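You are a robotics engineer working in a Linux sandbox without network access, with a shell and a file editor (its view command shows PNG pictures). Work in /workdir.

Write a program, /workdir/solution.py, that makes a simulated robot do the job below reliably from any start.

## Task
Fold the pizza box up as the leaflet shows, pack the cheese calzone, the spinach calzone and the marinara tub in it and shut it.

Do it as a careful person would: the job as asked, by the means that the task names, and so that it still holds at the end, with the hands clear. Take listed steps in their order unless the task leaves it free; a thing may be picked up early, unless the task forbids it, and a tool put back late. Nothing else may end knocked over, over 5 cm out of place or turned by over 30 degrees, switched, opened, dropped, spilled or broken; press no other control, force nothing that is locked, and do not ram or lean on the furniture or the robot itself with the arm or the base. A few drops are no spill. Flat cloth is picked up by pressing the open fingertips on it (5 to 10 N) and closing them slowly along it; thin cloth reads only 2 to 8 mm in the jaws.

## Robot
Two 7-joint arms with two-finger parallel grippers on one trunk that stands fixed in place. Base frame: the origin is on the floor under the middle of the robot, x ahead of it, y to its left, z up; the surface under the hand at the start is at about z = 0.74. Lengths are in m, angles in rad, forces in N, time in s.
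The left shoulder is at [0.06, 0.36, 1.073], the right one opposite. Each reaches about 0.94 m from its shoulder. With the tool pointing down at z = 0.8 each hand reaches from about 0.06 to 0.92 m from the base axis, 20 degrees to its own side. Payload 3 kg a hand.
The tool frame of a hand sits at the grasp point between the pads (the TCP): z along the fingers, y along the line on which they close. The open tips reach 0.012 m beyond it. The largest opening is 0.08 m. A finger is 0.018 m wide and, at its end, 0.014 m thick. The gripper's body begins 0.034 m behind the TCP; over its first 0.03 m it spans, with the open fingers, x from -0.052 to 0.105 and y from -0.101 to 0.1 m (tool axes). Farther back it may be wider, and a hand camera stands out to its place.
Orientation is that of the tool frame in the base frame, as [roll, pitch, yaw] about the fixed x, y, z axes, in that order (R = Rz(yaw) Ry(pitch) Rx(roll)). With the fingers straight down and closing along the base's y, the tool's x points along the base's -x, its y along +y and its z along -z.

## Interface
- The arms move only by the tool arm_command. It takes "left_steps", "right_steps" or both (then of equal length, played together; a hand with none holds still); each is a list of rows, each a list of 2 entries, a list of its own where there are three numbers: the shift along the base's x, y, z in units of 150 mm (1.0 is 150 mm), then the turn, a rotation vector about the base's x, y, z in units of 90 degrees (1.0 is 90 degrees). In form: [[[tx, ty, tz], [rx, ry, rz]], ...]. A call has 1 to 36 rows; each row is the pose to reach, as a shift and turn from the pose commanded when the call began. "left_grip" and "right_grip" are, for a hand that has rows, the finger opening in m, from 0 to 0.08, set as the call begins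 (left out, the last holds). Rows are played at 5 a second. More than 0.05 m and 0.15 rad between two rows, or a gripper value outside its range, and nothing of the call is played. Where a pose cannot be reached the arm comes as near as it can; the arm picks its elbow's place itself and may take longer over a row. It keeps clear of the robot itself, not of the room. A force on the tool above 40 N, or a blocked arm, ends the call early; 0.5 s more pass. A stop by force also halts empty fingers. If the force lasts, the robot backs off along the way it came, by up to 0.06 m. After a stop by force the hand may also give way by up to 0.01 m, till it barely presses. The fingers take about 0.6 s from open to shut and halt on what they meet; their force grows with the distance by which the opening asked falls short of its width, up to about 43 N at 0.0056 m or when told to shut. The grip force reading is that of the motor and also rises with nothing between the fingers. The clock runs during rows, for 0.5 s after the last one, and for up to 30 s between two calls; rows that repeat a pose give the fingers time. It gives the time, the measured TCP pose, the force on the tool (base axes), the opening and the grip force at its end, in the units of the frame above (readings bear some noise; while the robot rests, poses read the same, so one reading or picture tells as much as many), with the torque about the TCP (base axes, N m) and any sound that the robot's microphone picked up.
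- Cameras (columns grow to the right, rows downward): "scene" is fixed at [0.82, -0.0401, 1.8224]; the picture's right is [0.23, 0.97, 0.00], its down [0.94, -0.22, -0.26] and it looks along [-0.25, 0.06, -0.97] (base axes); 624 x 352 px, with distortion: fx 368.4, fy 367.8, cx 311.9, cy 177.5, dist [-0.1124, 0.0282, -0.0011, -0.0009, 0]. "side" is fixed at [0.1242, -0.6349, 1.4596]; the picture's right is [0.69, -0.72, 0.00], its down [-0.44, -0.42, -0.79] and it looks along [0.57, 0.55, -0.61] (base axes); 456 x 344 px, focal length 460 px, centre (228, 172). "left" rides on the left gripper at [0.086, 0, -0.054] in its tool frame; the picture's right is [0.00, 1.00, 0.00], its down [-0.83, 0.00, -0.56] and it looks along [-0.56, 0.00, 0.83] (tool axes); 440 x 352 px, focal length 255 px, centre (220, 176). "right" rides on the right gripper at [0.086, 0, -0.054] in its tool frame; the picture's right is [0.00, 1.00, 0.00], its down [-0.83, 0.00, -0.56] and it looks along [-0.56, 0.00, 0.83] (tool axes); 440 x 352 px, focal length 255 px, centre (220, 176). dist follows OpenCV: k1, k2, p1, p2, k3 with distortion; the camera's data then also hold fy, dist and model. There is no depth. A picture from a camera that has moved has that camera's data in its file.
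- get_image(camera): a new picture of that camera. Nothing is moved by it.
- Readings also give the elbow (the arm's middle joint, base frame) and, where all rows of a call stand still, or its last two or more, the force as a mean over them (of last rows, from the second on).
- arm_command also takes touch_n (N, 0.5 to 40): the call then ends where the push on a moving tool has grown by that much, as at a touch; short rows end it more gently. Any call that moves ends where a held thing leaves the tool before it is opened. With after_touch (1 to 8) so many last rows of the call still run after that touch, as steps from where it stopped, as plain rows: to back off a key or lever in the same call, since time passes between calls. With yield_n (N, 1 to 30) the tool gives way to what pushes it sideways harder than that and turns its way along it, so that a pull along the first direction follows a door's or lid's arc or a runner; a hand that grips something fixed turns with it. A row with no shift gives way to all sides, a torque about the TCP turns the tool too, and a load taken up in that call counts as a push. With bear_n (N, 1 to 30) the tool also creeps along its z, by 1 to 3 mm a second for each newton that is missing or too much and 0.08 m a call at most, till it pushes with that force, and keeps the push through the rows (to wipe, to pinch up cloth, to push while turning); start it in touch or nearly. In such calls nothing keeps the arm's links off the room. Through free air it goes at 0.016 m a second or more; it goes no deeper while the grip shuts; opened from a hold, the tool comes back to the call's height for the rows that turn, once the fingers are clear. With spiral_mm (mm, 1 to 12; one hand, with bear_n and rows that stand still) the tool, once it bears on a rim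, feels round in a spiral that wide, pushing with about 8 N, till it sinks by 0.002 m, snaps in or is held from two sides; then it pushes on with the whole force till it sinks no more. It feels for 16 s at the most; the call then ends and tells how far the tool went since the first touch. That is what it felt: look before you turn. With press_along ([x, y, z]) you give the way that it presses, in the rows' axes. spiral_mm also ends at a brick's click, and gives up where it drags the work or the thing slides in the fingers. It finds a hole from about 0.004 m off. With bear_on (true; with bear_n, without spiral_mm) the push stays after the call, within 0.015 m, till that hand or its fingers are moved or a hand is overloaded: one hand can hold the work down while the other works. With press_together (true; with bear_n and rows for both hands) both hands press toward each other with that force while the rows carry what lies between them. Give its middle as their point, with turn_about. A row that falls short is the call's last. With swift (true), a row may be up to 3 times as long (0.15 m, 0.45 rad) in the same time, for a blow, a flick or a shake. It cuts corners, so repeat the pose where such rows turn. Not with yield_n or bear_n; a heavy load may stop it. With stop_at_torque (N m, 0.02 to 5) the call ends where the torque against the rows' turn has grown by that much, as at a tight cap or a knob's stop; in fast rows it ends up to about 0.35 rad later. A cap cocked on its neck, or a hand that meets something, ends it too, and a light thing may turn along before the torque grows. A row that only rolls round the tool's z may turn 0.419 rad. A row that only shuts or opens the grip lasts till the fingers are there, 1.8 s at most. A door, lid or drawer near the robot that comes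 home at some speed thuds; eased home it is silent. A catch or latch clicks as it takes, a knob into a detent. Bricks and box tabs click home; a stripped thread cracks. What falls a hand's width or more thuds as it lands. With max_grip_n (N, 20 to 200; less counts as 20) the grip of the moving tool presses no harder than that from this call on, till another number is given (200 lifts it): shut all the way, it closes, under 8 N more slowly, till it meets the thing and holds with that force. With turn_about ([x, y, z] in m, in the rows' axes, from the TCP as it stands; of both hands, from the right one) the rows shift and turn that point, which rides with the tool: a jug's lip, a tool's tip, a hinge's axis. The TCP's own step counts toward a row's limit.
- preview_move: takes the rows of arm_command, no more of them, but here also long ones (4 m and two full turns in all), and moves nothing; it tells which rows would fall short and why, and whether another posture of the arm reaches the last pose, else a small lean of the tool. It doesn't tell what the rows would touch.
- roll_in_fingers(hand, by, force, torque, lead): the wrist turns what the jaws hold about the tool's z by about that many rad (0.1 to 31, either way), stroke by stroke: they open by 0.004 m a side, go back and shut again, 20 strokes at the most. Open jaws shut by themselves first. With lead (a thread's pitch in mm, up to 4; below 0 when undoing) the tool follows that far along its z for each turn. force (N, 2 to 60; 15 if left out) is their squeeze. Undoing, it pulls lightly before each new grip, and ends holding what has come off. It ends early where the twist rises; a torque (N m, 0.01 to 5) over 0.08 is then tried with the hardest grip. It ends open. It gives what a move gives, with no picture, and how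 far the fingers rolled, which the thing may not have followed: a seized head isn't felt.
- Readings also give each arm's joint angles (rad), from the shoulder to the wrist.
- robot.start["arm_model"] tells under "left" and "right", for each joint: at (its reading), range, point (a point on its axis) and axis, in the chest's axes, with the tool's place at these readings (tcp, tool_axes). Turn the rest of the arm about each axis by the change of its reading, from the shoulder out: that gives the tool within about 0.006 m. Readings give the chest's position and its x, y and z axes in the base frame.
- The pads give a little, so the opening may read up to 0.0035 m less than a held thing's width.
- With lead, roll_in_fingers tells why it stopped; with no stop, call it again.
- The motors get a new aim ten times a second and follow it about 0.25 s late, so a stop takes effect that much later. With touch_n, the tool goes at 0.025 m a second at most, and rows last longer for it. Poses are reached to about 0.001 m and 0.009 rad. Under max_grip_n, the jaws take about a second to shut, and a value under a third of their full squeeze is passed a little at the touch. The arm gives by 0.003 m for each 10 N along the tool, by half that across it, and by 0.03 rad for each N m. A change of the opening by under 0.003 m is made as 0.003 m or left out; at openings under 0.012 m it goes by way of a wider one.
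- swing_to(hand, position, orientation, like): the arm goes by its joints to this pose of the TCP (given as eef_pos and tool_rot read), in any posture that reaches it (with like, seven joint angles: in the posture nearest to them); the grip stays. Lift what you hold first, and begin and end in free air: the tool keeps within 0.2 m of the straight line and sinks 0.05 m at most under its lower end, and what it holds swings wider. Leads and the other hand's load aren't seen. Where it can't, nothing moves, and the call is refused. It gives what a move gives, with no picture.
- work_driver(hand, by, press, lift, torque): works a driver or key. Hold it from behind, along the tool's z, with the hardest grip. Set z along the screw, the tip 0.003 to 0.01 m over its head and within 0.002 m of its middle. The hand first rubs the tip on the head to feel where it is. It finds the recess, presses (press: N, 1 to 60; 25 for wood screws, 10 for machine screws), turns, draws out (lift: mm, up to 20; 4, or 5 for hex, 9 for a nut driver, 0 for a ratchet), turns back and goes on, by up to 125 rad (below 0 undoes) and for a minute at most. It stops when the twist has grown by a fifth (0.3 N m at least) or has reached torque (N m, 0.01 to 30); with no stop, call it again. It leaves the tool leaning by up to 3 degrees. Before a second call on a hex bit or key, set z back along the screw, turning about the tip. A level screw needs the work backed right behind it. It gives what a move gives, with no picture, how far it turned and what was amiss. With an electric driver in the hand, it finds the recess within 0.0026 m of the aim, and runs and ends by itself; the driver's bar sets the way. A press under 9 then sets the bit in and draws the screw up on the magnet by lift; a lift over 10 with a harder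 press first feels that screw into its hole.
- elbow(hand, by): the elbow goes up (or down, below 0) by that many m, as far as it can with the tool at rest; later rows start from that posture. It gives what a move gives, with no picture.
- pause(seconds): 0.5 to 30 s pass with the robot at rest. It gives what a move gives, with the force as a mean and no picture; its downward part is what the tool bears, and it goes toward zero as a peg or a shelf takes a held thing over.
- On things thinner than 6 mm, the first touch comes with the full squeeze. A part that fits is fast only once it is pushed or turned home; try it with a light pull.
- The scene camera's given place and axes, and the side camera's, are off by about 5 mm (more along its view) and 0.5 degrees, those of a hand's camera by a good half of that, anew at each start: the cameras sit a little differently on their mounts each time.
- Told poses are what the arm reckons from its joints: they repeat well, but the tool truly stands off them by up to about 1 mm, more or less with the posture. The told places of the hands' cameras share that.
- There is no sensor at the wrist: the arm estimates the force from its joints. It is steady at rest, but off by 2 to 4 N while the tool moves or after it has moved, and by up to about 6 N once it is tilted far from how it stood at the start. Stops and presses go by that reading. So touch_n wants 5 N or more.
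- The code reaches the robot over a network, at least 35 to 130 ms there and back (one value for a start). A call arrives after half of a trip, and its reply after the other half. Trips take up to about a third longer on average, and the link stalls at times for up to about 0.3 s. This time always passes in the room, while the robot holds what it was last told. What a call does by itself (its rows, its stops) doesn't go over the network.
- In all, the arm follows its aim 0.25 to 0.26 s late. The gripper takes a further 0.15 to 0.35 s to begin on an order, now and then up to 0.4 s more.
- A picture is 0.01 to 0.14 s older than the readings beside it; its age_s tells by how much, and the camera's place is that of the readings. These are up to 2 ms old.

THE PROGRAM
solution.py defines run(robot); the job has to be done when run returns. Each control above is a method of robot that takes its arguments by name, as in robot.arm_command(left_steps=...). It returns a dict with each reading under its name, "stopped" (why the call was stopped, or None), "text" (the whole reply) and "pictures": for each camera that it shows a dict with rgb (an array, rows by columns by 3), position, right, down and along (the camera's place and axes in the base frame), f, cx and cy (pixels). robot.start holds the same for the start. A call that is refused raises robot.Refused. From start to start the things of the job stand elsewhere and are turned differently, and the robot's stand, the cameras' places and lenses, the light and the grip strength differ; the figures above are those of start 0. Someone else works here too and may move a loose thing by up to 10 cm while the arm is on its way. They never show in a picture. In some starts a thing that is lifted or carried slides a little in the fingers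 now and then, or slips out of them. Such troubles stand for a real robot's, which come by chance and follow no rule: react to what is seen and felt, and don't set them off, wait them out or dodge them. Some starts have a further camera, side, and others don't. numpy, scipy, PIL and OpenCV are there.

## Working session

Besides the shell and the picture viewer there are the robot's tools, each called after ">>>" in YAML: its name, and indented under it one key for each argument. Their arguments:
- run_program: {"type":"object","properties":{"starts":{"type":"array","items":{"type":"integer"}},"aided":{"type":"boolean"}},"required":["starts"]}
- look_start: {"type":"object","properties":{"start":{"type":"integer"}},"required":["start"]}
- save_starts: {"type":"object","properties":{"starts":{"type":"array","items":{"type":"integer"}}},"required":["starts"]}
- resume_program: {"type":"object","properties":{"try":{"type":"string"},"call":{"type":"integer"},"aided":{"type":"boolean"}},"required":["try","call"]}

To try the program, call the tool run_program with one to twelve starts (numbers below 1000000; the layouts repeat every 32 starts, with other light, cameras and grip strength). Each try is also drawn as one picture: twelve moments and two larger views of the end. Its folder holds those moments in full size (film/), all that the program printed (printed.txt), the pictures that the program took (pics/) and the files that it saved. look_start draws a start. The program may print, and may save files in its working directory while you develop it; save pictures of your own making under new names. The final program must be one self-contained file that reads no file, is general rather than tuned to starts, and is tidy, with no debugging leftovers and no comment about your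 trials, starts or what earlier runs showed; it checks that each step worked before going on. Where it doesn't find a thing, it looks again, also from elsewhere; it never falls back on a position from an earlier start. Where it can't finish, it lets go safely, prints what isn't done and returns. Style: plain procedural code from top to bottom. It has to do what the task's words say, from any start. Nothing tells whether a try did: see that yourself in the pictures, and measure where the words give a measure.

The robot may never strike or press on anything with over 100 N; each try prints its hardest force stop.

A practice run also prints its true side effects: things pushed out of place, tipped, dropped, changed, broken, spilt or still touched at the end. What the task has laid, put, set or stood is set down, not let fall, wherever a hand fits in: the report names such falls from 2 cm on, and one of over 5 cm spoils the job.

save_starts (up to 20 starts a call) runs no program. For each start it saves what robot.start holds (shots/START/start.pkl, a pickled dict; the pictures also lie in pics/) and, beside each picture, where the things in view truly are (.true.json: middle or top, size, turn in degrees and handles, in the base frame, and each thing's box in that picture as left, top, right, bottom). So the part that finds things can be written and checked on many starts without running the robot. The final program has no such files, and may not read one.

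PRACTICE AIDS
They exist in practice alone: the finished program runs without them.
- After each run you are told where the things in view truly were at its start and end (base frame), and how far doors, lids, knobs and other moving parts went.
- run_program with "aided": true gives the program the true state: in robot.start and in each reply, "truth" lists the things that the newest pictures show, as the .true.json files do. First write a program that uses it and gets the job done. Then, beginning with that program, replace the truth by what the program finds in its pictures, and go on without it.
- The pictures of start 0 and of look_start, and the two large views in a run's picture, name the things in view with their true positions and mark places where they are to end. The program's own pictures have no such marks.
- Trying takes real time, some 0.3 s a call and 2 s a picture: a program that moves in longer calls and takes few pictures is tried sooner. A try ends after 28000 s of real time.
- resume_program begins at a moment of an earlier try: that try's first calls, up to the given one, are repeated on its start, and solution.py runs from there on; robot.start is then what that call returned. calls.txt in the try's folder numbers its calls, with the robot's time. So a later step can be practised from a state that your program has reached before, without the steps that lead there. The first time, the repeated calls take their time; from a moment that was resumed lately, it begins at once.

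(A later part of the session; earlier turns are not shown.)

```bash
cd /workdir; cat vis.py mont.py lay.py last.sh kin.py; ls runs | tail -20; ls runs/035_start27; python3 -c "
import pickle
s=pickle.load(open('shots/27/start.pkl','rb'))
print(s.keys()); print(s['text']); 
for k,v in s['pictures'].items(): print(k,{a:(b if a!='rgb' else b.shape) for a,b in v.items()})
"; cat shots/27/pics/000_scene.true.json | head -c 3000
```

```text
import json,cv2,numpy as np,glob
def loadcam(png):
    c=json.load(open(png[:-4]+'.json')); c['rgb']=cv2.imread(png)[:,:,::-1].copy(); return c
def project(c,P):
    d=np.asarray(P,float)-np.array(c['position'])
    z=d@np.array(c['along']); x=d@np.array(c['right'])/z; y=d@np.array(c['down'])/z
    if 'dist' in c:
        k1,k2,p1,p2,k3=c['dist']; r2=x*x+y*y; g=1+k1*r2+k2*r2*r2+k3*r2**3
        x,y=x*g+2*p1*x*y+p2*(r2+2*x*x), y*g+p1*(r2+2*y*y)+2*p2*x*y
    return np.stack([c['cx']+c['f']*x,c['cy']+c.get('fy',c['f'])*y],-1)
def ortho(c,o,ex,ey,xr,yr,res):
    xs=np.arange(xr[0],xr[1],res); ys=np.arange(yr[0],yr[1],res)
    X,Y=np.meshgrid(xs,ys)
    P=np.array(o)+X[...,None]*np.array(ex)+Y[...,None]*np.array(ey)
    uv=(project(c,P)-0.5).astype(np.float32)
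    return cv2.remap(c['rgb'][:,:,::-1],uv[...,0],uv[...,1],cv2.INTER_CUBIC)
def grid(im,xr,yr,res,step=0.01,lab=2):
    im=im.copy(); ov=im.copy()
    for k in range(int(np.ceil(xr[0]/step)),int(xr[1]/step)+1):
        u=int(round((k*step-xr[0])/res)); cv2.line(ov,(u,0),(u,im.shape[0]),(0,255,0) if k%5 else (0,0,255),1)
        if k%lab==0: cv2.putText(im,str(int(round(k*step*1000))),(u+1,10),0,0.35,(0,255,255),1);cv2.putText(ov,str(int(round(k*step*1000))),(u+1,10),0,0.35,(0,255,255),1)
    for k in range(int(np.ceil(yr[0]/step)),int(yr[1]/step)+1):
        u=int(round((k*step-yr[0])/res)); cv2.line(ov,(0,u),(im.shape[1],u),(0,255,0) if k%5 else (0,0,255),1)
        if k%lab==0: cv2.putText(im,str(int(round(k*step*1000))),(1,u-1),0,0.35,(0,255,255),1);cv2.putText(ov,str(int(round(k*step*1000))),(1,u-1),0,0.35,(0,255,255),1)
    return cv2.addWeighted(im,0.75,ov,0.25,0)
import sys, cv2, numpy as np
def mont(files, out, cols=2, scale=1.0, labels=True):
    ims=[cv2.imread(f) if isinstance(f,str) else f for f in files]
    ims=[cv2.resize(i,None,fx=scale,fy=scale,interpolation=cv2.INTER_CUBIC) if scale!=1 else i for i in ims]
    h=max(i.shape[0] for i in ims); w=max(i.shape[1] for i in ims)
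    rows=(len(ims)+cols-1)//cols
    M=np.zeros((rows*h,cols*w,3),np.uint8)
    for k,i in enumerate(ims):
        r,c=divmod(k,cols)
        M[r*h:r*h+i.shape[0],c*w:c*w+i.shape[1]]=i
        if labels and isinstance(files[k],str):
            cv2.putText(M,'/'.join(files[k].split('/')[-3:]).replace('/pics',''),(c*w+3,r*h+12),0,0.4,(0,255,255),1)
    cv2.imwrite(out,M)
if __name__=='__main__':
    mont(sys.argv[4:],sys.argv[1],int(sys.argv[2]),float(sys.argv[3]))
import json,glob,numpy as np
def truth(n):
    T={}
    for f in glob.glob(f'shots/{n}/pics/*.true.json'):
        d=json.load(open(f)); d=d if isinstance(d,list) else d.get('things',d)
        for t in d: T[t['name']]=t
    return T
if __name__=='__main__':
  for n in range(32):
    T=truth(n); b=T.get('pizza box')
    s=f"{n:2d} box {b['centre'][0]:.2f} {b['centre'][1]:5.2f} {(b['yaw']+360)%360-180:4.0f} " if b else f'{n} ?'
    for k in ('cheese calzone','spinach calzone','marinara tub'):
        t=T.get(k); s+= f"| {k[0]} {t['centre'][0]:.2f} {t['centre'][1]:5.2f} {t['yaw']%180:4.0f}" if t else '| ?'
    print(s,'side' if glob.glob(f'shots/{n}/pics/*side.png') else '')
#!/bin/bash
# usage: last.sh [n pictures] [cols] [scale]
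cd /workdir; D=$(ls -d runs/*|tail -1); date; echo $D; cat $D/log.txt | cut -c1-${W:-300}; tail -1 $D/calls.txt
[ -n "$1" ] && python3 mont.py m.png ${2:-2} ${3:-1.2} $(ls $D/pics/*.png | tail -$1)
import numpy as np,pickle
from scipy.spatial.transform import Rotation as Rot
A=np.array
np.set_printoptions(precision=2, suppress=True, linewidth=160)
_s=pickle.load(open('/workdir/shots/27/start.pkl','rb')); AM=_s['arm_model']
def rv(ax,t):
    K=A([[0,-ax[2],ax[1]],[ax[2],0,-ax[0]],[-ax[1],ax[0],0]]); return np.eye(3)+np.sin(t)*K+(1-np.cos(t))*K@K
def fk(h,q):
    m=AM[h]; R=np.eye(3); p=np.zeros(3); P=[];X=[]
    for i in range(7):
        a=A(m['axis'][i]); a=a/np.linalg.norm(a); c=A(m['point'][i])
        P.append(R@c+p+[0,0,1.073]); X.append(R@a)
        Q=rv(a,q[i]-m['at'][i]); p=p+R@(c-Q@c); R=R@Q
    return R@A(m['tcp'])+p+[0,0,1.073], R@A(m['tool_axes']).T, A(P),A(X)
def ik(h,p,R,q0=None,it=150):
    m=AM[h]; lo,hi=A(m['range']).T; q=A(m['at'] if q0 is None else q0,float); mid=(lo+hi)/2
    for _ in range(it):
        t,T,P,X=fk(h,q); e=np.r_[p-t,0.3*Rot.from_matrix(R@T.T).as_rotvec()]
        J=np.vstack([np.cross(X,t-P).T,0.3*X.T]); Ji=J.T@np.linalg.inv(J@J.T+1e-4*np.eye(6))
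        g=-((q-mid)/(hi-lo)*2)**3*0.1
        d=Ji@e; d*=min(1,0.3/(np.abs(d).max()+1e-9)); d+=(np.eye(7)-Ji@J)@g
        q=np.clip(q+d,lo,hi)
        if np.abs(d).max()<2e-3: break
    t,T,P,X=fk(h,q); err=np.linalg.norm(p-t)+0.3*np.linalg.norm(Rot.from_matrix(R@T.T).as_rotvec())
    return q,err,np.minimum(q-lo,hi-q).min(),P
def rot(ax,deg): return rv(A(ax,float)/np.linalg.norm(ax),np.radians(deg))
def RX(d): return rot([1,0,0],d)
def RY(d): return rot([0,1,0],d)
def RZ(d): return rot([0,0,1],d)
DOWN=np.diag([-1.,1,-1])
016_start27
017_start27
018_start27
019_start27
020_start27
021_start27
022_start27
023_start27
024_start27
025_start27
026_start27
027_start27
028_start27
029_start27
030_start27
031_start27
032_start27
033_start27
034_start27
035_start27
calls.txt
film
film.png
full.txt
log.txt
pics
printed.txt
solution.py
dict_keys(['stopped', 'text', 't', 'left_eef_pos', 'left_tool_rot', 'left_contact_force', 'left_ft_torque', 'left_opening', 'left_finger_force', 'left_joint angles', 'left_elbow', 'right_eef_pos', 'right_tool_rot', 'right_contact_force', 'right_ft_torque', 'right_opening', 'right_finger_force', 'right_joint angles', 'right_elbow', 'chest position', 'chest axes', 'pictures', 'arm_model'])
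t: 0.0
left_eef_pos: [0.5528, 0.2034, 1.0763]
left_tool_rot: [-3.136, -0.002, -3.136]
left_contact_force: [0.0, 0.0, 0.0]
left_ft_torque: [0.0, 0.0, 0.0]
left_opening: 0.08
left_finger_force: 0.1
left_joint angles: [0.204, -0.094, 0.099, 2.166, 0.016, 1.07, 0.3]
left_elbow: [0.1088, 0.341, 1.3949]
right_eef_pos: [0.5093, -0.2226, 0.9907]
right_tool_rot: [-3.142, 0.0, 3.14]
right_contact_force: [0.0, 0.0, 0.0]
right_ft_torque: [0.0, 0.0, 0.0]
right_opening: 0.08
right_finger_force: 0.1
right_joint angles: [0.197, -0.124, 0.098, 2.436, 0.017, 0.829, 0.284]
right_elbow: [0.1001, -0.344, 1.3969]
chest position: [-0.0002, 0.0, 1.073]
chest axes: [[1.0, 0.0004, 0.0], [-0.0004, 1.0, 0.0], [0.0, 0.0, 1.0]]
scene {'position': array([ 0.8302, -0.3367,  1.7728]), 'right': array([0.5866, 0.8099, 0.    ]), 'down': array([ 0.7636, -0.553 , -0.3334]), 'along': array([-0.27  ,  0.1956, -0.9428]), 'f': 272.2, 'cx': 311.9, 'cy': 177.5, 'fy': 271.7, 'dist': array([-0.1124,  0.0282, -0.0011, -0.0009,  0.    ]), 'model': 'radial', 'age_s': 0.03, 'rgb': (352, 624, 3)}
right {'position': array([ 0.4229, -0.2233,  1.0458]), 'right': array([ 9.0e-04,  1.0e+00, -1.4e-03]), 'down': array([8.274e-01, 1.000e-04, 5.617e-01]), 'along': array([ 0.5617, -0.0016, -0.8274]), 'f': 254.8, 'cx': 220.0, 'cy': 176.0, 'age_s': 0.033, 'rgb': (352, 440, 3)}
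left {'position': array([0.467, 0.203, 1.13 ]), 'right': array([-0.0053,  1.    , -0.0067]), 'down': array([0.8277, 0.0082, 0.561 ]), 'along': array([ 0.561 , -0.0025, -0.8278]), 'f': 254.8, 'cx': 220.0, 'cy': 176.0, 'age_s': 0.046, 'rgb': (352, 440, 3)}
side {'position': array([ 0.4253, -0.936 ,  1.3549]), 'right': array([ 0.9669, -0.2552,  0.    ]), 'down': array([-0.1504, -0.5697, -0.808 ]), 'along': array([ 0.2062,  0.7812, -0.5892]), 'f': 373.2, 'cx': 228.0, 'cy': 172.0, 'age_s': 0.029, 'rgb': (344, 456, 3)}
{"time_s": 0.0, "things": [{"name": "pizza box", "centre": [0.569, -0.17, 0.741], "size": [0.183, 0.193, 0.003], "yaw": -179.0, "tilt": 0, "foot_top_z": [0.74, 0.743], "box": [275, 160, 341, 223]}, {"name": "cheese calzone", "centre": [0.502, 0.194, 0.753], "size": [0.104, 0.046, 0.026], "yaw": 73.0, "tilt": 0, "foot_top_z": [0.74, 0.766], "box": [357, 125, 381, 139]}, {"name": "pizza box inside", "top": [0.569, -0.172, 0.743], "size": [0.156, 0.156], "yaw": -179.0}, {"name": "spinach calzone", "centre": [0.688, 0.154, 0.753], "size": [0.104, 0.046, 0.026], "yaw": 103.0, "tilt": 0, "foot_top_z": [0.74, 0.766], "box": [381, 160, 401, 181]}, {"name": "marinara tub", "centre": [0.771, 0.033, 0.754], "size": [0.054, 0.054, 0.029], "yaw": 139.0, "tilt": 0, "foot_top_z": [0.74, 0.769], "box": [373, 194, 387, 207]}, {"name": "pizza box right side", "centre": [0.451, -0.172, 0.741], "moves": "turns", "axis": [-0.01, 1.0, 0.0], "pivot": [0.478, -0.171, 0.741], "now": -0.0, "shut_open": [90.0, 0.0], "box": [268, 151, 313, 187]}, {"name": "pizza box right back ear", "centre": [0.452, -0.294, 0.741], "handles": [[0.457, -0.317, 0.741]], "moves": "turns", "axis": [-1.0, -0.01, 0.0], "pivot": [0.451, -0.265, 0.741], "now": 0.0, "shut_open": [90.0, 0.0], "box": [257, 177, 274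, 194]}, {"name": "pizza box back wall", "centre": [0.571, -0.293, 0.741], "moves": "turns", "axis": [-1.0, -0.01, 0.0], "pivot": [0.57, -0.267, 0.741], "now": -0.0, "shut_open": [90.0, 0.0], "box": [263, 187, 301, 232]}, {"name": "pizza box right front ear", "centre": [0.45, -0.049, 0.741], "handles": [[0.454, -0.026, 0.741]], "moves": "turns", "axis": [1.0, 0.01, 0.0], "pivot": [0.449, -0.078, 0.741], "now": -0.0, "shut_open": [90.0, 0.0], "box": [306, 146, 324, 160]}, {"name": "pizza box front wall", "centre": [0.568, -0.047, 0.741], "moves": "turns", "axis": [1.0, 0.01, 0.0], "pivot": [0.568, -0.074, 0.741], "now": -0.0, "shut_open": [90.0, 0.0], "box": [314, 153, 352, 195]}, {"name": "pizza box left side", "centre": [0.687, -0.169, 0.741], "moves": "turns", "axis": [0.01, -1.0, 0.0], "pivot": [0.661, -0.169, 0.741], "now": 0.0, "shut_open": [90.0, 0.0], "box": [302, 196, 348, 234]}, {"name": "pizza box left back ear", "centre": [0.689, -0.291, 0.741], "handles": [[0.678, -0.314, 0.741]], "moves": "turns", "axis": [-1.0, -0.01, 0.0], "pivot": [0.689, -0.262, 0.741], "now": 0.0, "shut_open": [90.0, 0.0], "box": [289, 224, 309, 241]}, {"name": "pizza box lid", "centre": [0.572, -0.411, 0.741], "moves": "turns", "axis": [-1.0, -0.01, 0.0], "pivot": [0.571, -0.32, 0.741], "now": 0.0, "shut_open": [90.0, 0.0], "box": [224, 195, 289, 261]}, {"name": "pizza box right lid wing", "centre": [0.464, -0.416, 0.741], "handles": [[0.448, -0.429, 0.741]], "moves": "turns", "axis": [-0.01, 1.0, 0.0], "pivot": [0.485, -0.413, 0.741], "now": 0.0, "shut_open": [90.0, 0.0], "box": [224, 194, 262, 221]}, {"name": "pizza box wall top", "centre": [0.567, -0.017, 0.741], "moves": "turns", "axis": [1.0, 0.01, 0
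```

```bash
cd /workdir; python3 mont.py m.png 3 1.0 shots/0/pics/000_left.png shots/0/pics/000_right.png shots/0/pics/000_scene.png shots/4/pics/000_left.png shots/4/pics/000_right.png shots/4/pics/000_scene.png shots/15/pics/000_left.png shots/15/pics/000_right.png shots/15/pics/000_scene.png; python3 lay.py; cat runs/018_start27/log.txt | cut -c1-220 | head -130
```

```text
 0 box 0.65 -0.04    9 | c 0.57  0.26   79| s 0.80  0.27   83| m 0.68  0.30   72 side
 1 box 0.64 -0.23  -38 | c 0.54  0.05  115| s 0.70  0.11   92| m 0.81  0.18  179 side
 2 box 0.65 -0.20   -7 | c 0.52  0.06  153| s 0.64  0.09   88| m 0.81  0.09   13 side
 3 box 0.67 -0.20  -11 | c 0.59  0.11   15| s 0.77  0.13   69| m 0.66  0.22   94 side
 4 box 0.66 -0.27    2 | c 0.56  0.03   66| s 0.83 -0.04   72| m 0.81  0.09  136 side
 5 box 0.70 -0.11    6 | c 0.58  0.29   74| s 0.68  0.15   14| m 0.86  0.17  178 side
 6 box 0.64 -0.23    7 | c 0.50  0.03   82| s 0.68  0.04   29| m 0.72  0.23  127 side
 7 box 0.62 -0.19   21 | c 0.55  0.14  159| s 0.53  0.04  169| m 0.73  0.07  145 side
 8 box 0.63 -0.24   11 | c 0.55  0.21   64| s 0.67  0.04  174| m 0.69  0.27  163 side
 9 box 0.65 -0.17    4 | c 0.53  0.11  139| s 0.76  0.21  119| m 0.70  0.10    8 side
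10 box 0.64 -0.20   11 | c 0.59  0.10   25| s 0.87  0.02  173| m 0.71  0.08   41 side
11 box 0.65 -0.28   16 | c 0.63  0.04   95| s 0.61  0.19  125| m 0.82 -0.01   29 side
12 box 0.66 -0.14    1 | c 0.68  0.27   35| s 0.69  0.16   22| m 0.87  0.06    7 side
13 box 0.63 -0.26   19 | c 0.58  0.03   56| s 0.77  0.07   90| m 0.69  0.06  120 side
14 box 0.71 -0.14   -1 | c 0.52  0.13   78| s 0.62  0.16   86| m 0.76  0.20  172 side
15 box 0.65 -0.25   13 | c 0.66  0.05   98| s 0.83  0.13   35| m 0.85 -0.11   27 side
16 box 0.59 -0.08   13 | c 0.81  0.03  109| s 0.85  0.14  172| m 0.64  0.21   65 side
17 box 0.68 -0.10    4 | c 0.70  0.19   88| s 0.85  0.23  151| m 0.56  0.20  131 side
18 box 0.66 -0.13    3 | c 0.53  0.12   50| s 0.66  0.19   81| m 0.66  0.33   21 side
19 box 0.66 -0.00   19 | c 0.60  0.31   41| s 0.80  0.32  142| m 0.85  0.09  141 side
20 box 0.69 -0.12   13 | c 0.63  0.18   95| s 0.76  0.28   82| m 0.80  0.11   97 side
21 box 0.70 -0.31   16 | c 0.63  0.10  140| s 0.76  0.13  139| m 0.82 -0.01   58 side
22 box 0.68 -0.07    2 | c 0.67  0.25   71| s 0.81  0.21   46| m 0.55  0.10  178 side
23 box 0.62 -0.20    3 | c 0.53  0.05   22| s 0.67  0.09  136| m 0.81  0.12   77 side
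24 box 0.66 -0.29    8 | c 0.65  0.10  174| s 0.74  0.01    6| m 0.87  0.05  100 side
25 box 0.62 -0.04  -23 | c 0.53  0.21  130| s 0.65  0.20  141| m 0.86  0.18   36 side
26 box 0.67 -0.21   -2 | c 0.80  0.20   70| s 0.65  0.16  149| m 0.82  0.07  109 side
27 box 0.57 -0.17    1 | c 0.50  0.19   73| s 0.69  0.15  103| m 0.77  0.03  139 side
28 box 0.60 -0.20  -16 | c 0.55  0.20  111| s 0.67  0.13   79| m 0.83  0.12   56 side
29 box 0.69 -0.26    6 | c 0.62  0.21   66| s 0.56  0.05   36| m 0.77  0.10    5 side
30 box 0.61 -0.20   22 | c 0.65  0.08  140| s 0.66  0.19   10| m 0.53  0.12   44 side
31 box 0.57 -0.11    0 | c 0.85  0.04   27| s 0.61  0.17  143| m 0.80  0.17   86 side
[1] park R(-157.0 -428.0 309.3) F(-1.3 0.9 -2.1) op80.0/0.1 T(-1.3 -1.8 0.6)  
[2]  L(24.6 -60.3 60.8) F(2.7 0.2 2.3) op80.0/0.0 T(-0.9 2.4 -0.7)  
[3]  L(24.8 -59.5 21.7) F(2.4 -0.2 0.7) op80.0/0.0 T(0.1 1.9 -0.8)  
[4]  L(25.4 -59.7 15.2) F(1.5 1.1 1.4) op80.0/0.0 T(-0.8 0.3 -0.3) stopped in row 1 (left hand): touch  
[5]  L(25.7 -60.2 15.3) F(-2.6 4.7 15.0) op79.8/0.0 T(-0.2 0.1 0.3)  
[6] drag (-34.5 10.0 0.0) L(-6.5 -50.5 15.2) F(5.9 -0.6 11.2) op79.8/0.1 T(2.8 1.5 -1.0)  
[7]  L(-10.1 -49.5 106.6) F(0.3 0.8 0.9) op80.0/0.1 T(0.5 0.2 -2.2)  
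[8] look {} [([0.545, -0.165, 0.741], -179.0, 0)]
[9]  L(24.3 -61.0 60.4) F(1.4 -0.1 0.0) op80.0/0.1 T(2.5 0.6 -0.5)  
[10]  L(23.9 -60.6 22.2) F(0.1 0.2 1.3) op80.0/0.0 T(-0.1 -0.9 2.3)  
[11]  L(24.7 -61.2 15.5) F(-0.1 1.0 1.5) op80.0/0.0 T(-1.2 -1.0 -0.9) stopped in row 1 (left hand): touch  
[12]  L(25.7 -62.1 15.0) F(-5.4 5.7 20.2) op79.4/0.1 T(-0.1 0.7 -1.5)  
[13] drag (-45.0 15.0 0.0) L(-14.9 -46.9 15.3) F(8.4 -0.4 17.6) op80.0/0.1 T(-0.1 0.6 -0.5)  
[14]  L(-20.5 -44.1 102.7) F(-0.7 0.8 1.6) op80.0/0.0 T(-0.8 -0.8 -0.7)  
[15] look {} [([0.51, -0.156, 0.741], -179.0, 0)]
[16]  L(-159.3 40.7 33.9) F(-0.3 1.5 0.4) op61.9/0.0 T(-2.4 2.5 -2.6)  
[17]  L(-119.4 41.2 14.6) F(-0.3 0.4 1.0) op61.9/0.1 T(-0.6 3.6 0.5)  
[18]  L(-119.1 41.4 17.9) F(-0.3 1.0 1.1) op61.9/0.1 T(-0.9 3.7 -1.4)  
[19]  L(-119.2 41.2 19.1) F(-0.8 0.8 1.7) op20.6/0.6 T(-1.0 4.5 -2.4)  
[20]  L(-123.8 40.4 16.5) F(-0.9 1.7 0.7) op20.6/0.1 T(-3.0 4.0 -2.1)  
[21]  L(-123.6 40.4 16.7) F(0.2 1.5 2.0) op2.7/31.9 T(-4.1 1.7 -1.9)  
[22] a106 L(-81.7 40.4 40.5) F(1.7 -0.5 2.0) op2.7/32.2 T(0.5 -2.8 -1.6)  
[23] look {'right side': 103.6, 'left side': 1.3, 'left back ear': 0.5} [([0.51, -0.157, 0.744], -179.0, 1)]
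[24] a57 L(-111.1 40.5 34.6) F(0.6 1.3 1.8) op2.7/31.8 T(-3.4 1.8 0.2)  
[25]  L(-111.4 40.4 34.6) F(0.5 1.5 1.9) op14.7/0.0 T(-2.9 1.7 0.1)  
[26]  L(-111.3 40.4 32.5) F(0.5 1.4 2.1) op14.7/0.0 T(-2.6 1.6 0.9)  
[27]  L(-111.2 40.4 32.5) F(0.8 1.4 2.1) op2.7/32.0 T(-2.8 1.3 1.0)  
[28] look {'right side': 56.6, 'left side': 1.2, 'left back ear': 0.5} [([0.51, -0.157, 0.742], -179.0, 0)]
[29] a75 L(-100.9 40.9 37.5) F(2.4 0.7 2.5) op2.7/32.0 T(-0.0 3.6 1.3)  
[30] seesaw L(-112.2 40.3 22.1) F(-2.8 2.3 3.8) op2.7/32.1 T(-5.2 -0.4 -1.4)  
[31] look {'right side': 71.3, 'left side': 1.2, 'left back ear': 0.5} [([0.506, -0.158, 0.759], -179.0, 17)]
[32]  l(-101.3 40.7 38.0) F(-1.1 1.4 3.2) op2.7/32.4 T(-3.5 -0.6 0.2) R(157.0 -50.2 36.2) F(0.1 0.2 -1.7) op68.0/0.1 T(0.2 3.3 -2.0)  
[33] look {'right side': 72.2, 'left side': 1.2, 'left back ear': 0.5, 'left lid wing': 1.2} [([0.506, -0.157, 0.76], -180.0, 18)]
[34]  l(-101.4 40.7 38.1) F(-0.8 2.2 3.4) op2.7/32.6 T(-2.9 -1.1 -0.0) R(116.5 -49.9 14.9) F(0.7 -0.4 0.3) op68.0/0.0 T(0.6 0.3 -0.5)  
[35]  l(-101.4 40.7 38.1) F(-0.8 1.8 3.0) op2.7/31.9 T(-1.4 -0.9 0.5) R(117.1 -50.0 19.5) F(-0.5 -0.9 -1.2) op68.0/0.2 T(0.7 -0.1 -2.2)  
[36]  l(-101.2 40.9 37.2) F(-1.3 2.0 0.5) op2.7/32.0 T(-1.6 -0.1 0.9) R(117.0 -50.1 19.3) F(-0.3 -1.1 -1.8) op20.4/0.6 T(0.7 -0.0 -2.3)  
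[37]  l(-101.0 40.7 37.3) F(-0.8 1.4 0.7) op2.7/32.2 T(-1.6 -0.1 1.8) R(123.4 -50.7 18.4) F(-1.8 -0.1 -1.9) op20.4/0.2 T(-1.6 1.4 -1.5)  
[38]  l(-100.5 40.6 37.1) F(1.9 0.8 -0.4) op2.7/31.7 T(-2.3 -1.4 1.6) R(122.3 -50.3 18.4) F(-3.5 0.5 -0.2) op2.7/32.4 T(-1.2 3.2 -2.8)  
[39] look {'right side': 74.7, 'left side': 25.5, 'left back ear': 0.5, 'left lid wing': 1.2} [([0.506, -0.157, 0.763], -180.0, 21)]
[40]  L(-101.0 40.6 37.2) F(0.7 1.5 0.2) op39.7/0.0 T(-0.8 -0.1 1.8) r(123.0 -50.5 18.7) F(-1.8 -0.3 0.2) op2.7/32.2 T(-2.6 2.5 -1.7)  
[41]  L(-119.2 41.3 104.6) F(2.5 -0.5 1.3) op39.7/0.0 T(-0.4 2.8 0.5) r(122.8 -50.6 18.4) F(-1.0 0.1 -0.2) op2.7/32.5 T(-1.4 2.7 -1.8)  
[42] park L(27.8 608.3 297.9) F(1.8 1.0 1.0) op39.7/0.2 T(-0.4 -1.2 2.7) r(122.8 -50.6 18.5) F(-1.9 -0.4 0.4) op2.5/31.9 T(-2.0 4.6 -0.7)  
[43]  R(109.6 -50.1 36.5) F(-1.0 -0.1 0.6) op2.7/32.0 T(-0.8 4.4 -0.5)  
[44] a106 R(81.4 -50.3 39.2) F(-0.4 0.4 -1.6) op2.5/31.7 T(-1.2 0.6 -0.1)  
[45] look {'left side': 103.3, 'left back ear': 0.5, 'right side': 59.7, 'left lid wing': 1.2} [([0.509, -0.158, 0.744], -179.0, 2)]
[46] a57 R(111.7 -50.3 33.8) F(0.4 1.3 -1.1) op2.5/32.0 T(-2.7 1.5 -0.4)  
[47]  R(111.5 -50.5 34.3) F(0.7 1.0 -1.8) op14.7/0.1 T(-1.6 2.7 -1.4)  
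[48]  R(111.1 -50.4 32.2) F(0.9 0.7 -0.9) op14.7/0.1 T(-1.4 1.4 -1.0)  
[49]  R(111.2 -50.4 32.1) F(0.8 0.7 -0.9) op2.7/31.6 T(-1.6 1.3 -1.3)  
[50]  R(111.2 -50.4 32.1) F(0.9 0.7 -0.9) op39.7/0.1 T(-1.4 1.4 -1.0)  
[51]  R(143.0 -50.1 80.8) F(-0.4 0.5 -2.4) op39.7/0.0 T(-2.4 1.1 -1.8)  
[52] look {'left side': 56.6, 'left back ear': 0.5, 'left lid wing': 1.1, 'right side': 59.6} [([0.51, -0.158, 0.742], -179.0, 0)]
[53]  R(126.9 -121.9 56.1) F(0.5 -0.3 -2.0) op39.7/0.0 T(0.6 0.4 -1.4)  
[54]  R(112.6 -121.8 34.6) F(0.5 -0.2 -1.5) op39.7/0.0 T(0.4 2.7 -1.5)  
[55]  R(112.6 -121.8 34.5) F(0.3 -0.3 -1.7) op2.5/31.5 T(0.8 3.2 -1.5)  
[56] ear R(68.2 -84.4 43.6) F(-2.2 -1.3 2.0) op2.7/32.2 T(-0.1 0.0 -1.2)  
[57] look {'left back ear': 104.6, 'left side': 84.1, 'left lid wing': 1.1, 'right side': 59.6} [([0.516, -0.152, 0.741], 177.0, 0)]
[58] look {'left back ear': 104.4, 'left side': 83.6, 'left lid wing': 1.1, 'right side': 59.6} [([0.516, -0.152, 0.741], 177.0, 0)]
[59]  R(93.0 -110.0 47.2) F(-1.6 1.4 -1.6) op2.5/32.0 T(-2.8 1.2 -1.2)  
[60]  R(93.0 -110.1 47.2) F(-1.2 1.2 -1.7) op29.6/0.1 T(-3.1 1.8 -1.7)  
[61]  R(125.2 -110.3 97.0) F(0.0 0.3 -2.6) op29.6/0.0 T(-0.9 0.7 -3.1)  
[62] look {'left back ear': 54.5, 'left side': 56.6, 'left lid wing': 1.1, 'right side': 59.6} [([0.511, -0.157, 0.742], -180.0, 0)]
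[63]  R(126.5 122.4 55.9) F(0.9 0.7 -2.2) op39.7/0.1 T(-2.2 3.2 -2.1)  
[64]  R(112.8 122.2 34.0) F(0.9 1.1 -0.4) op39.7/0.1 T(0.1 0.6 -0.1)  
[65]  R(112.7 122.0 34.0) F(0.6 1.6 0.9) op2.5/32.2 T(-0.7 1.2 0.3)  
[66] ear R(68.0 84.5 43.4) F(-0.7 0.3 -1.1) op2.5/32.0 T(-0.6 0.9 0.8)  
[67] look {'left front ear': 103.8, 'front wall': 0.5, 'left side': 84.4, 'right side': 59.6, 'left back ear': 54.5, 'left lid wing': 1.1} [([0.517, -0.164, 0.742], -176.0, 0)]
[68] look {'left front ear': 103.6, 'front wall': 0.5, 'left side': 84.1, 'right side': 59.5, 'left back ear': 54.5, 'left lid wing': 1.0} [([0.518, -0.164, 0.741], -176.0, 0)]
[69]  R(92.8 109.5 47.2) F(0.2 -0.4 -1.0) op2.7/31.7 T(-3.3 1.3 0.1)  
[70]  R(92.6 109.4 47.2) F(0.1 0.6 -2.0) op29.6/0.1 T(-1.0 2.4 -1.6)  
[71]  R(125.1 109.6 98.2) F(0.0 0.1 -2.1) op29.6/0.1 T(-0.2 1.6 -2.4)  
[72] look {'left front ear': 53.6, 'left side': 56.8, 'front wall': 0.5, 'left back ear': 54.5, 'right side': 59.5, 'left lid wing': 1.0} [([0.513, -0.161, 0.741], -178.0, 0)]
[73] park R(-109.1 -435.6 309.4) F(0.4 0.5 -0.8) op29.6/0.0 T(0.5 1.4 -2.0)  
[74]  L(-115.0 123.5 140.0) F(0.9 0.5 2.3) op39.7/0.1 T(-0.8 1.1 -0.3)  
[75]  L(-127.7 -120.8 56.5) F(0.7 1.0 0.4) op39.7/0.0 T(-1.5 1.4 1.2)  
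[76]  L(-112.7 -120.8 34.4) F(-1.0 1.6 0.2) op39.7/0.0 T(-2.0 -0.3 -0.5)  
[77]  L(-112.8 -121.2 34.2) F(-0.8 1.6 0.0) op2.7/32.4 T(-2.4 -1.3 -0.7)  
[78] ear L(-68.3 -83.9 44.3) F(-0.7 0.6 1.0) op2.7/32.3 T(-1.1 -2.4 1.1)  
[79] look {'right back ear': 105.6, 'right side': 83.3, 'left back ear': 54.6, 'left side': 56.8, 'left lid wing': 1.0, 'left front ear': 53.6} [([0.509, -0.157, 0.742], -176.0, 0)]
[80] look {'right back ear': 105.5, 'right side': 83.4, 'left back ear': 54.6, 'left side': 56.8, 'left lid wing': 1.0, 'left front ear': 53.6} [([0.509, -0.157, 0.742], -176.0, 0)]
[81]  L(-93.2 -109.4 48.1) F(-0.4 0.4 0.6) op2.7/31.8 T(-3.4 1.3 -0.6)  
[82]  L(-93.1 -109.3 48.1) F(-0.2 0.5 0.9) op29.6/0.0 T(-3.2 1.5 -0.7)  
[83]  L(-125.3 -109.3 98.0) F(0.3 1.1 2.2) op29.6/0.2 T(-1.9 2.4 -0.1)  
[84] look {'right back ear': 54.6, 'right side': 56.6, 'left back ear': 54.6, 'left side': 56.8, 'left lid wing': 1.0} [([0.513, -0.161, 0.742], -178.0, 0)]
[85]  L(-126.6 122.8 55.6) F(0.4 1.8 0.0) op39.7/0.1 T(-1.4 1.1 -0.2)  
[86]  L(-113.0 122.5 34.0) F(0.0 1.3 1.0) op39.7/0.0 T(-3.5 0.3 -0.2)  
[87]  L(-112.7 122.5 34.4) F(0.5 1.6 2.2) op2.7/31.0 T(-4.0 -0.8 -0.1)  
[88] ear L(-68.1 84.9 43.9) F(1.7 0.8 1.7) op2.7/32.5 T(-1.9 0.1 -0.8)  
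[89] look {'right front ear': 106.3, 'right side': 83.8, 'left front ear': 53.6, 'left side': 56.8, 'right back ear': 54.6, 'left back ear': 54.6} [([0.51, -0.164, 0.742], 180.0, 0)]
[90] look {'right front ear': 106.3, 'right side': 83.8, 'left front ear': 53.6, 'left side': 56.8, 'right back ear': 54.6, 'left back ear': 54.6} [([0.51, -0.165, 0.742], 180.0, 0)]
[91]  L(-92.1 110.2 47.9) F(1.3 1.1 0.6) op2.7/31.9 T(-3.7 2.1 -2.4)  
[92]  L(-92.1 110.2 47.9) F(1.6 0.9 0.6) op29.6/0.0 T(-2.6 2.3 -1.5)  
[93]  L(-125.7 110.1 97.8) F(2.5 1.3 -0.6) op29.6/0.1 T(-2.3 0.9 0.4)  
[94] look {'right front ear': 54.0, 'right side': 56.8, 'left front ear': 53.6, 'right back ear': 54.6, 'left side': 56.8, 'left back ear': 54.6} [([0.512, -0.163, 0.742], -179.0, 0)]
[95] park L(-81.6 615.2 309.5) F(0.7 -0.1 2.0) op29.6/0.1 T(-2.3 -1.6 0.0)  
[96] look {'left lid wing': 0.9, 'right back ear': 54.6} [([0.512, -0.163, 0.742], -179.0, 0)]
[97] look {'left lid wing': 0.9, 'right back ear': 54.6} [([0.512, -0.163, 0.742], -179.0, 0)]
left hand would fall short: row 2 (row 2: the arm is stretched; short by 0.216 m and 0.0 rad; no clear posture reaches the last pose from here) ['stopped', 'text', 'left hand would fall short', 'truth', 'pictures']
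```

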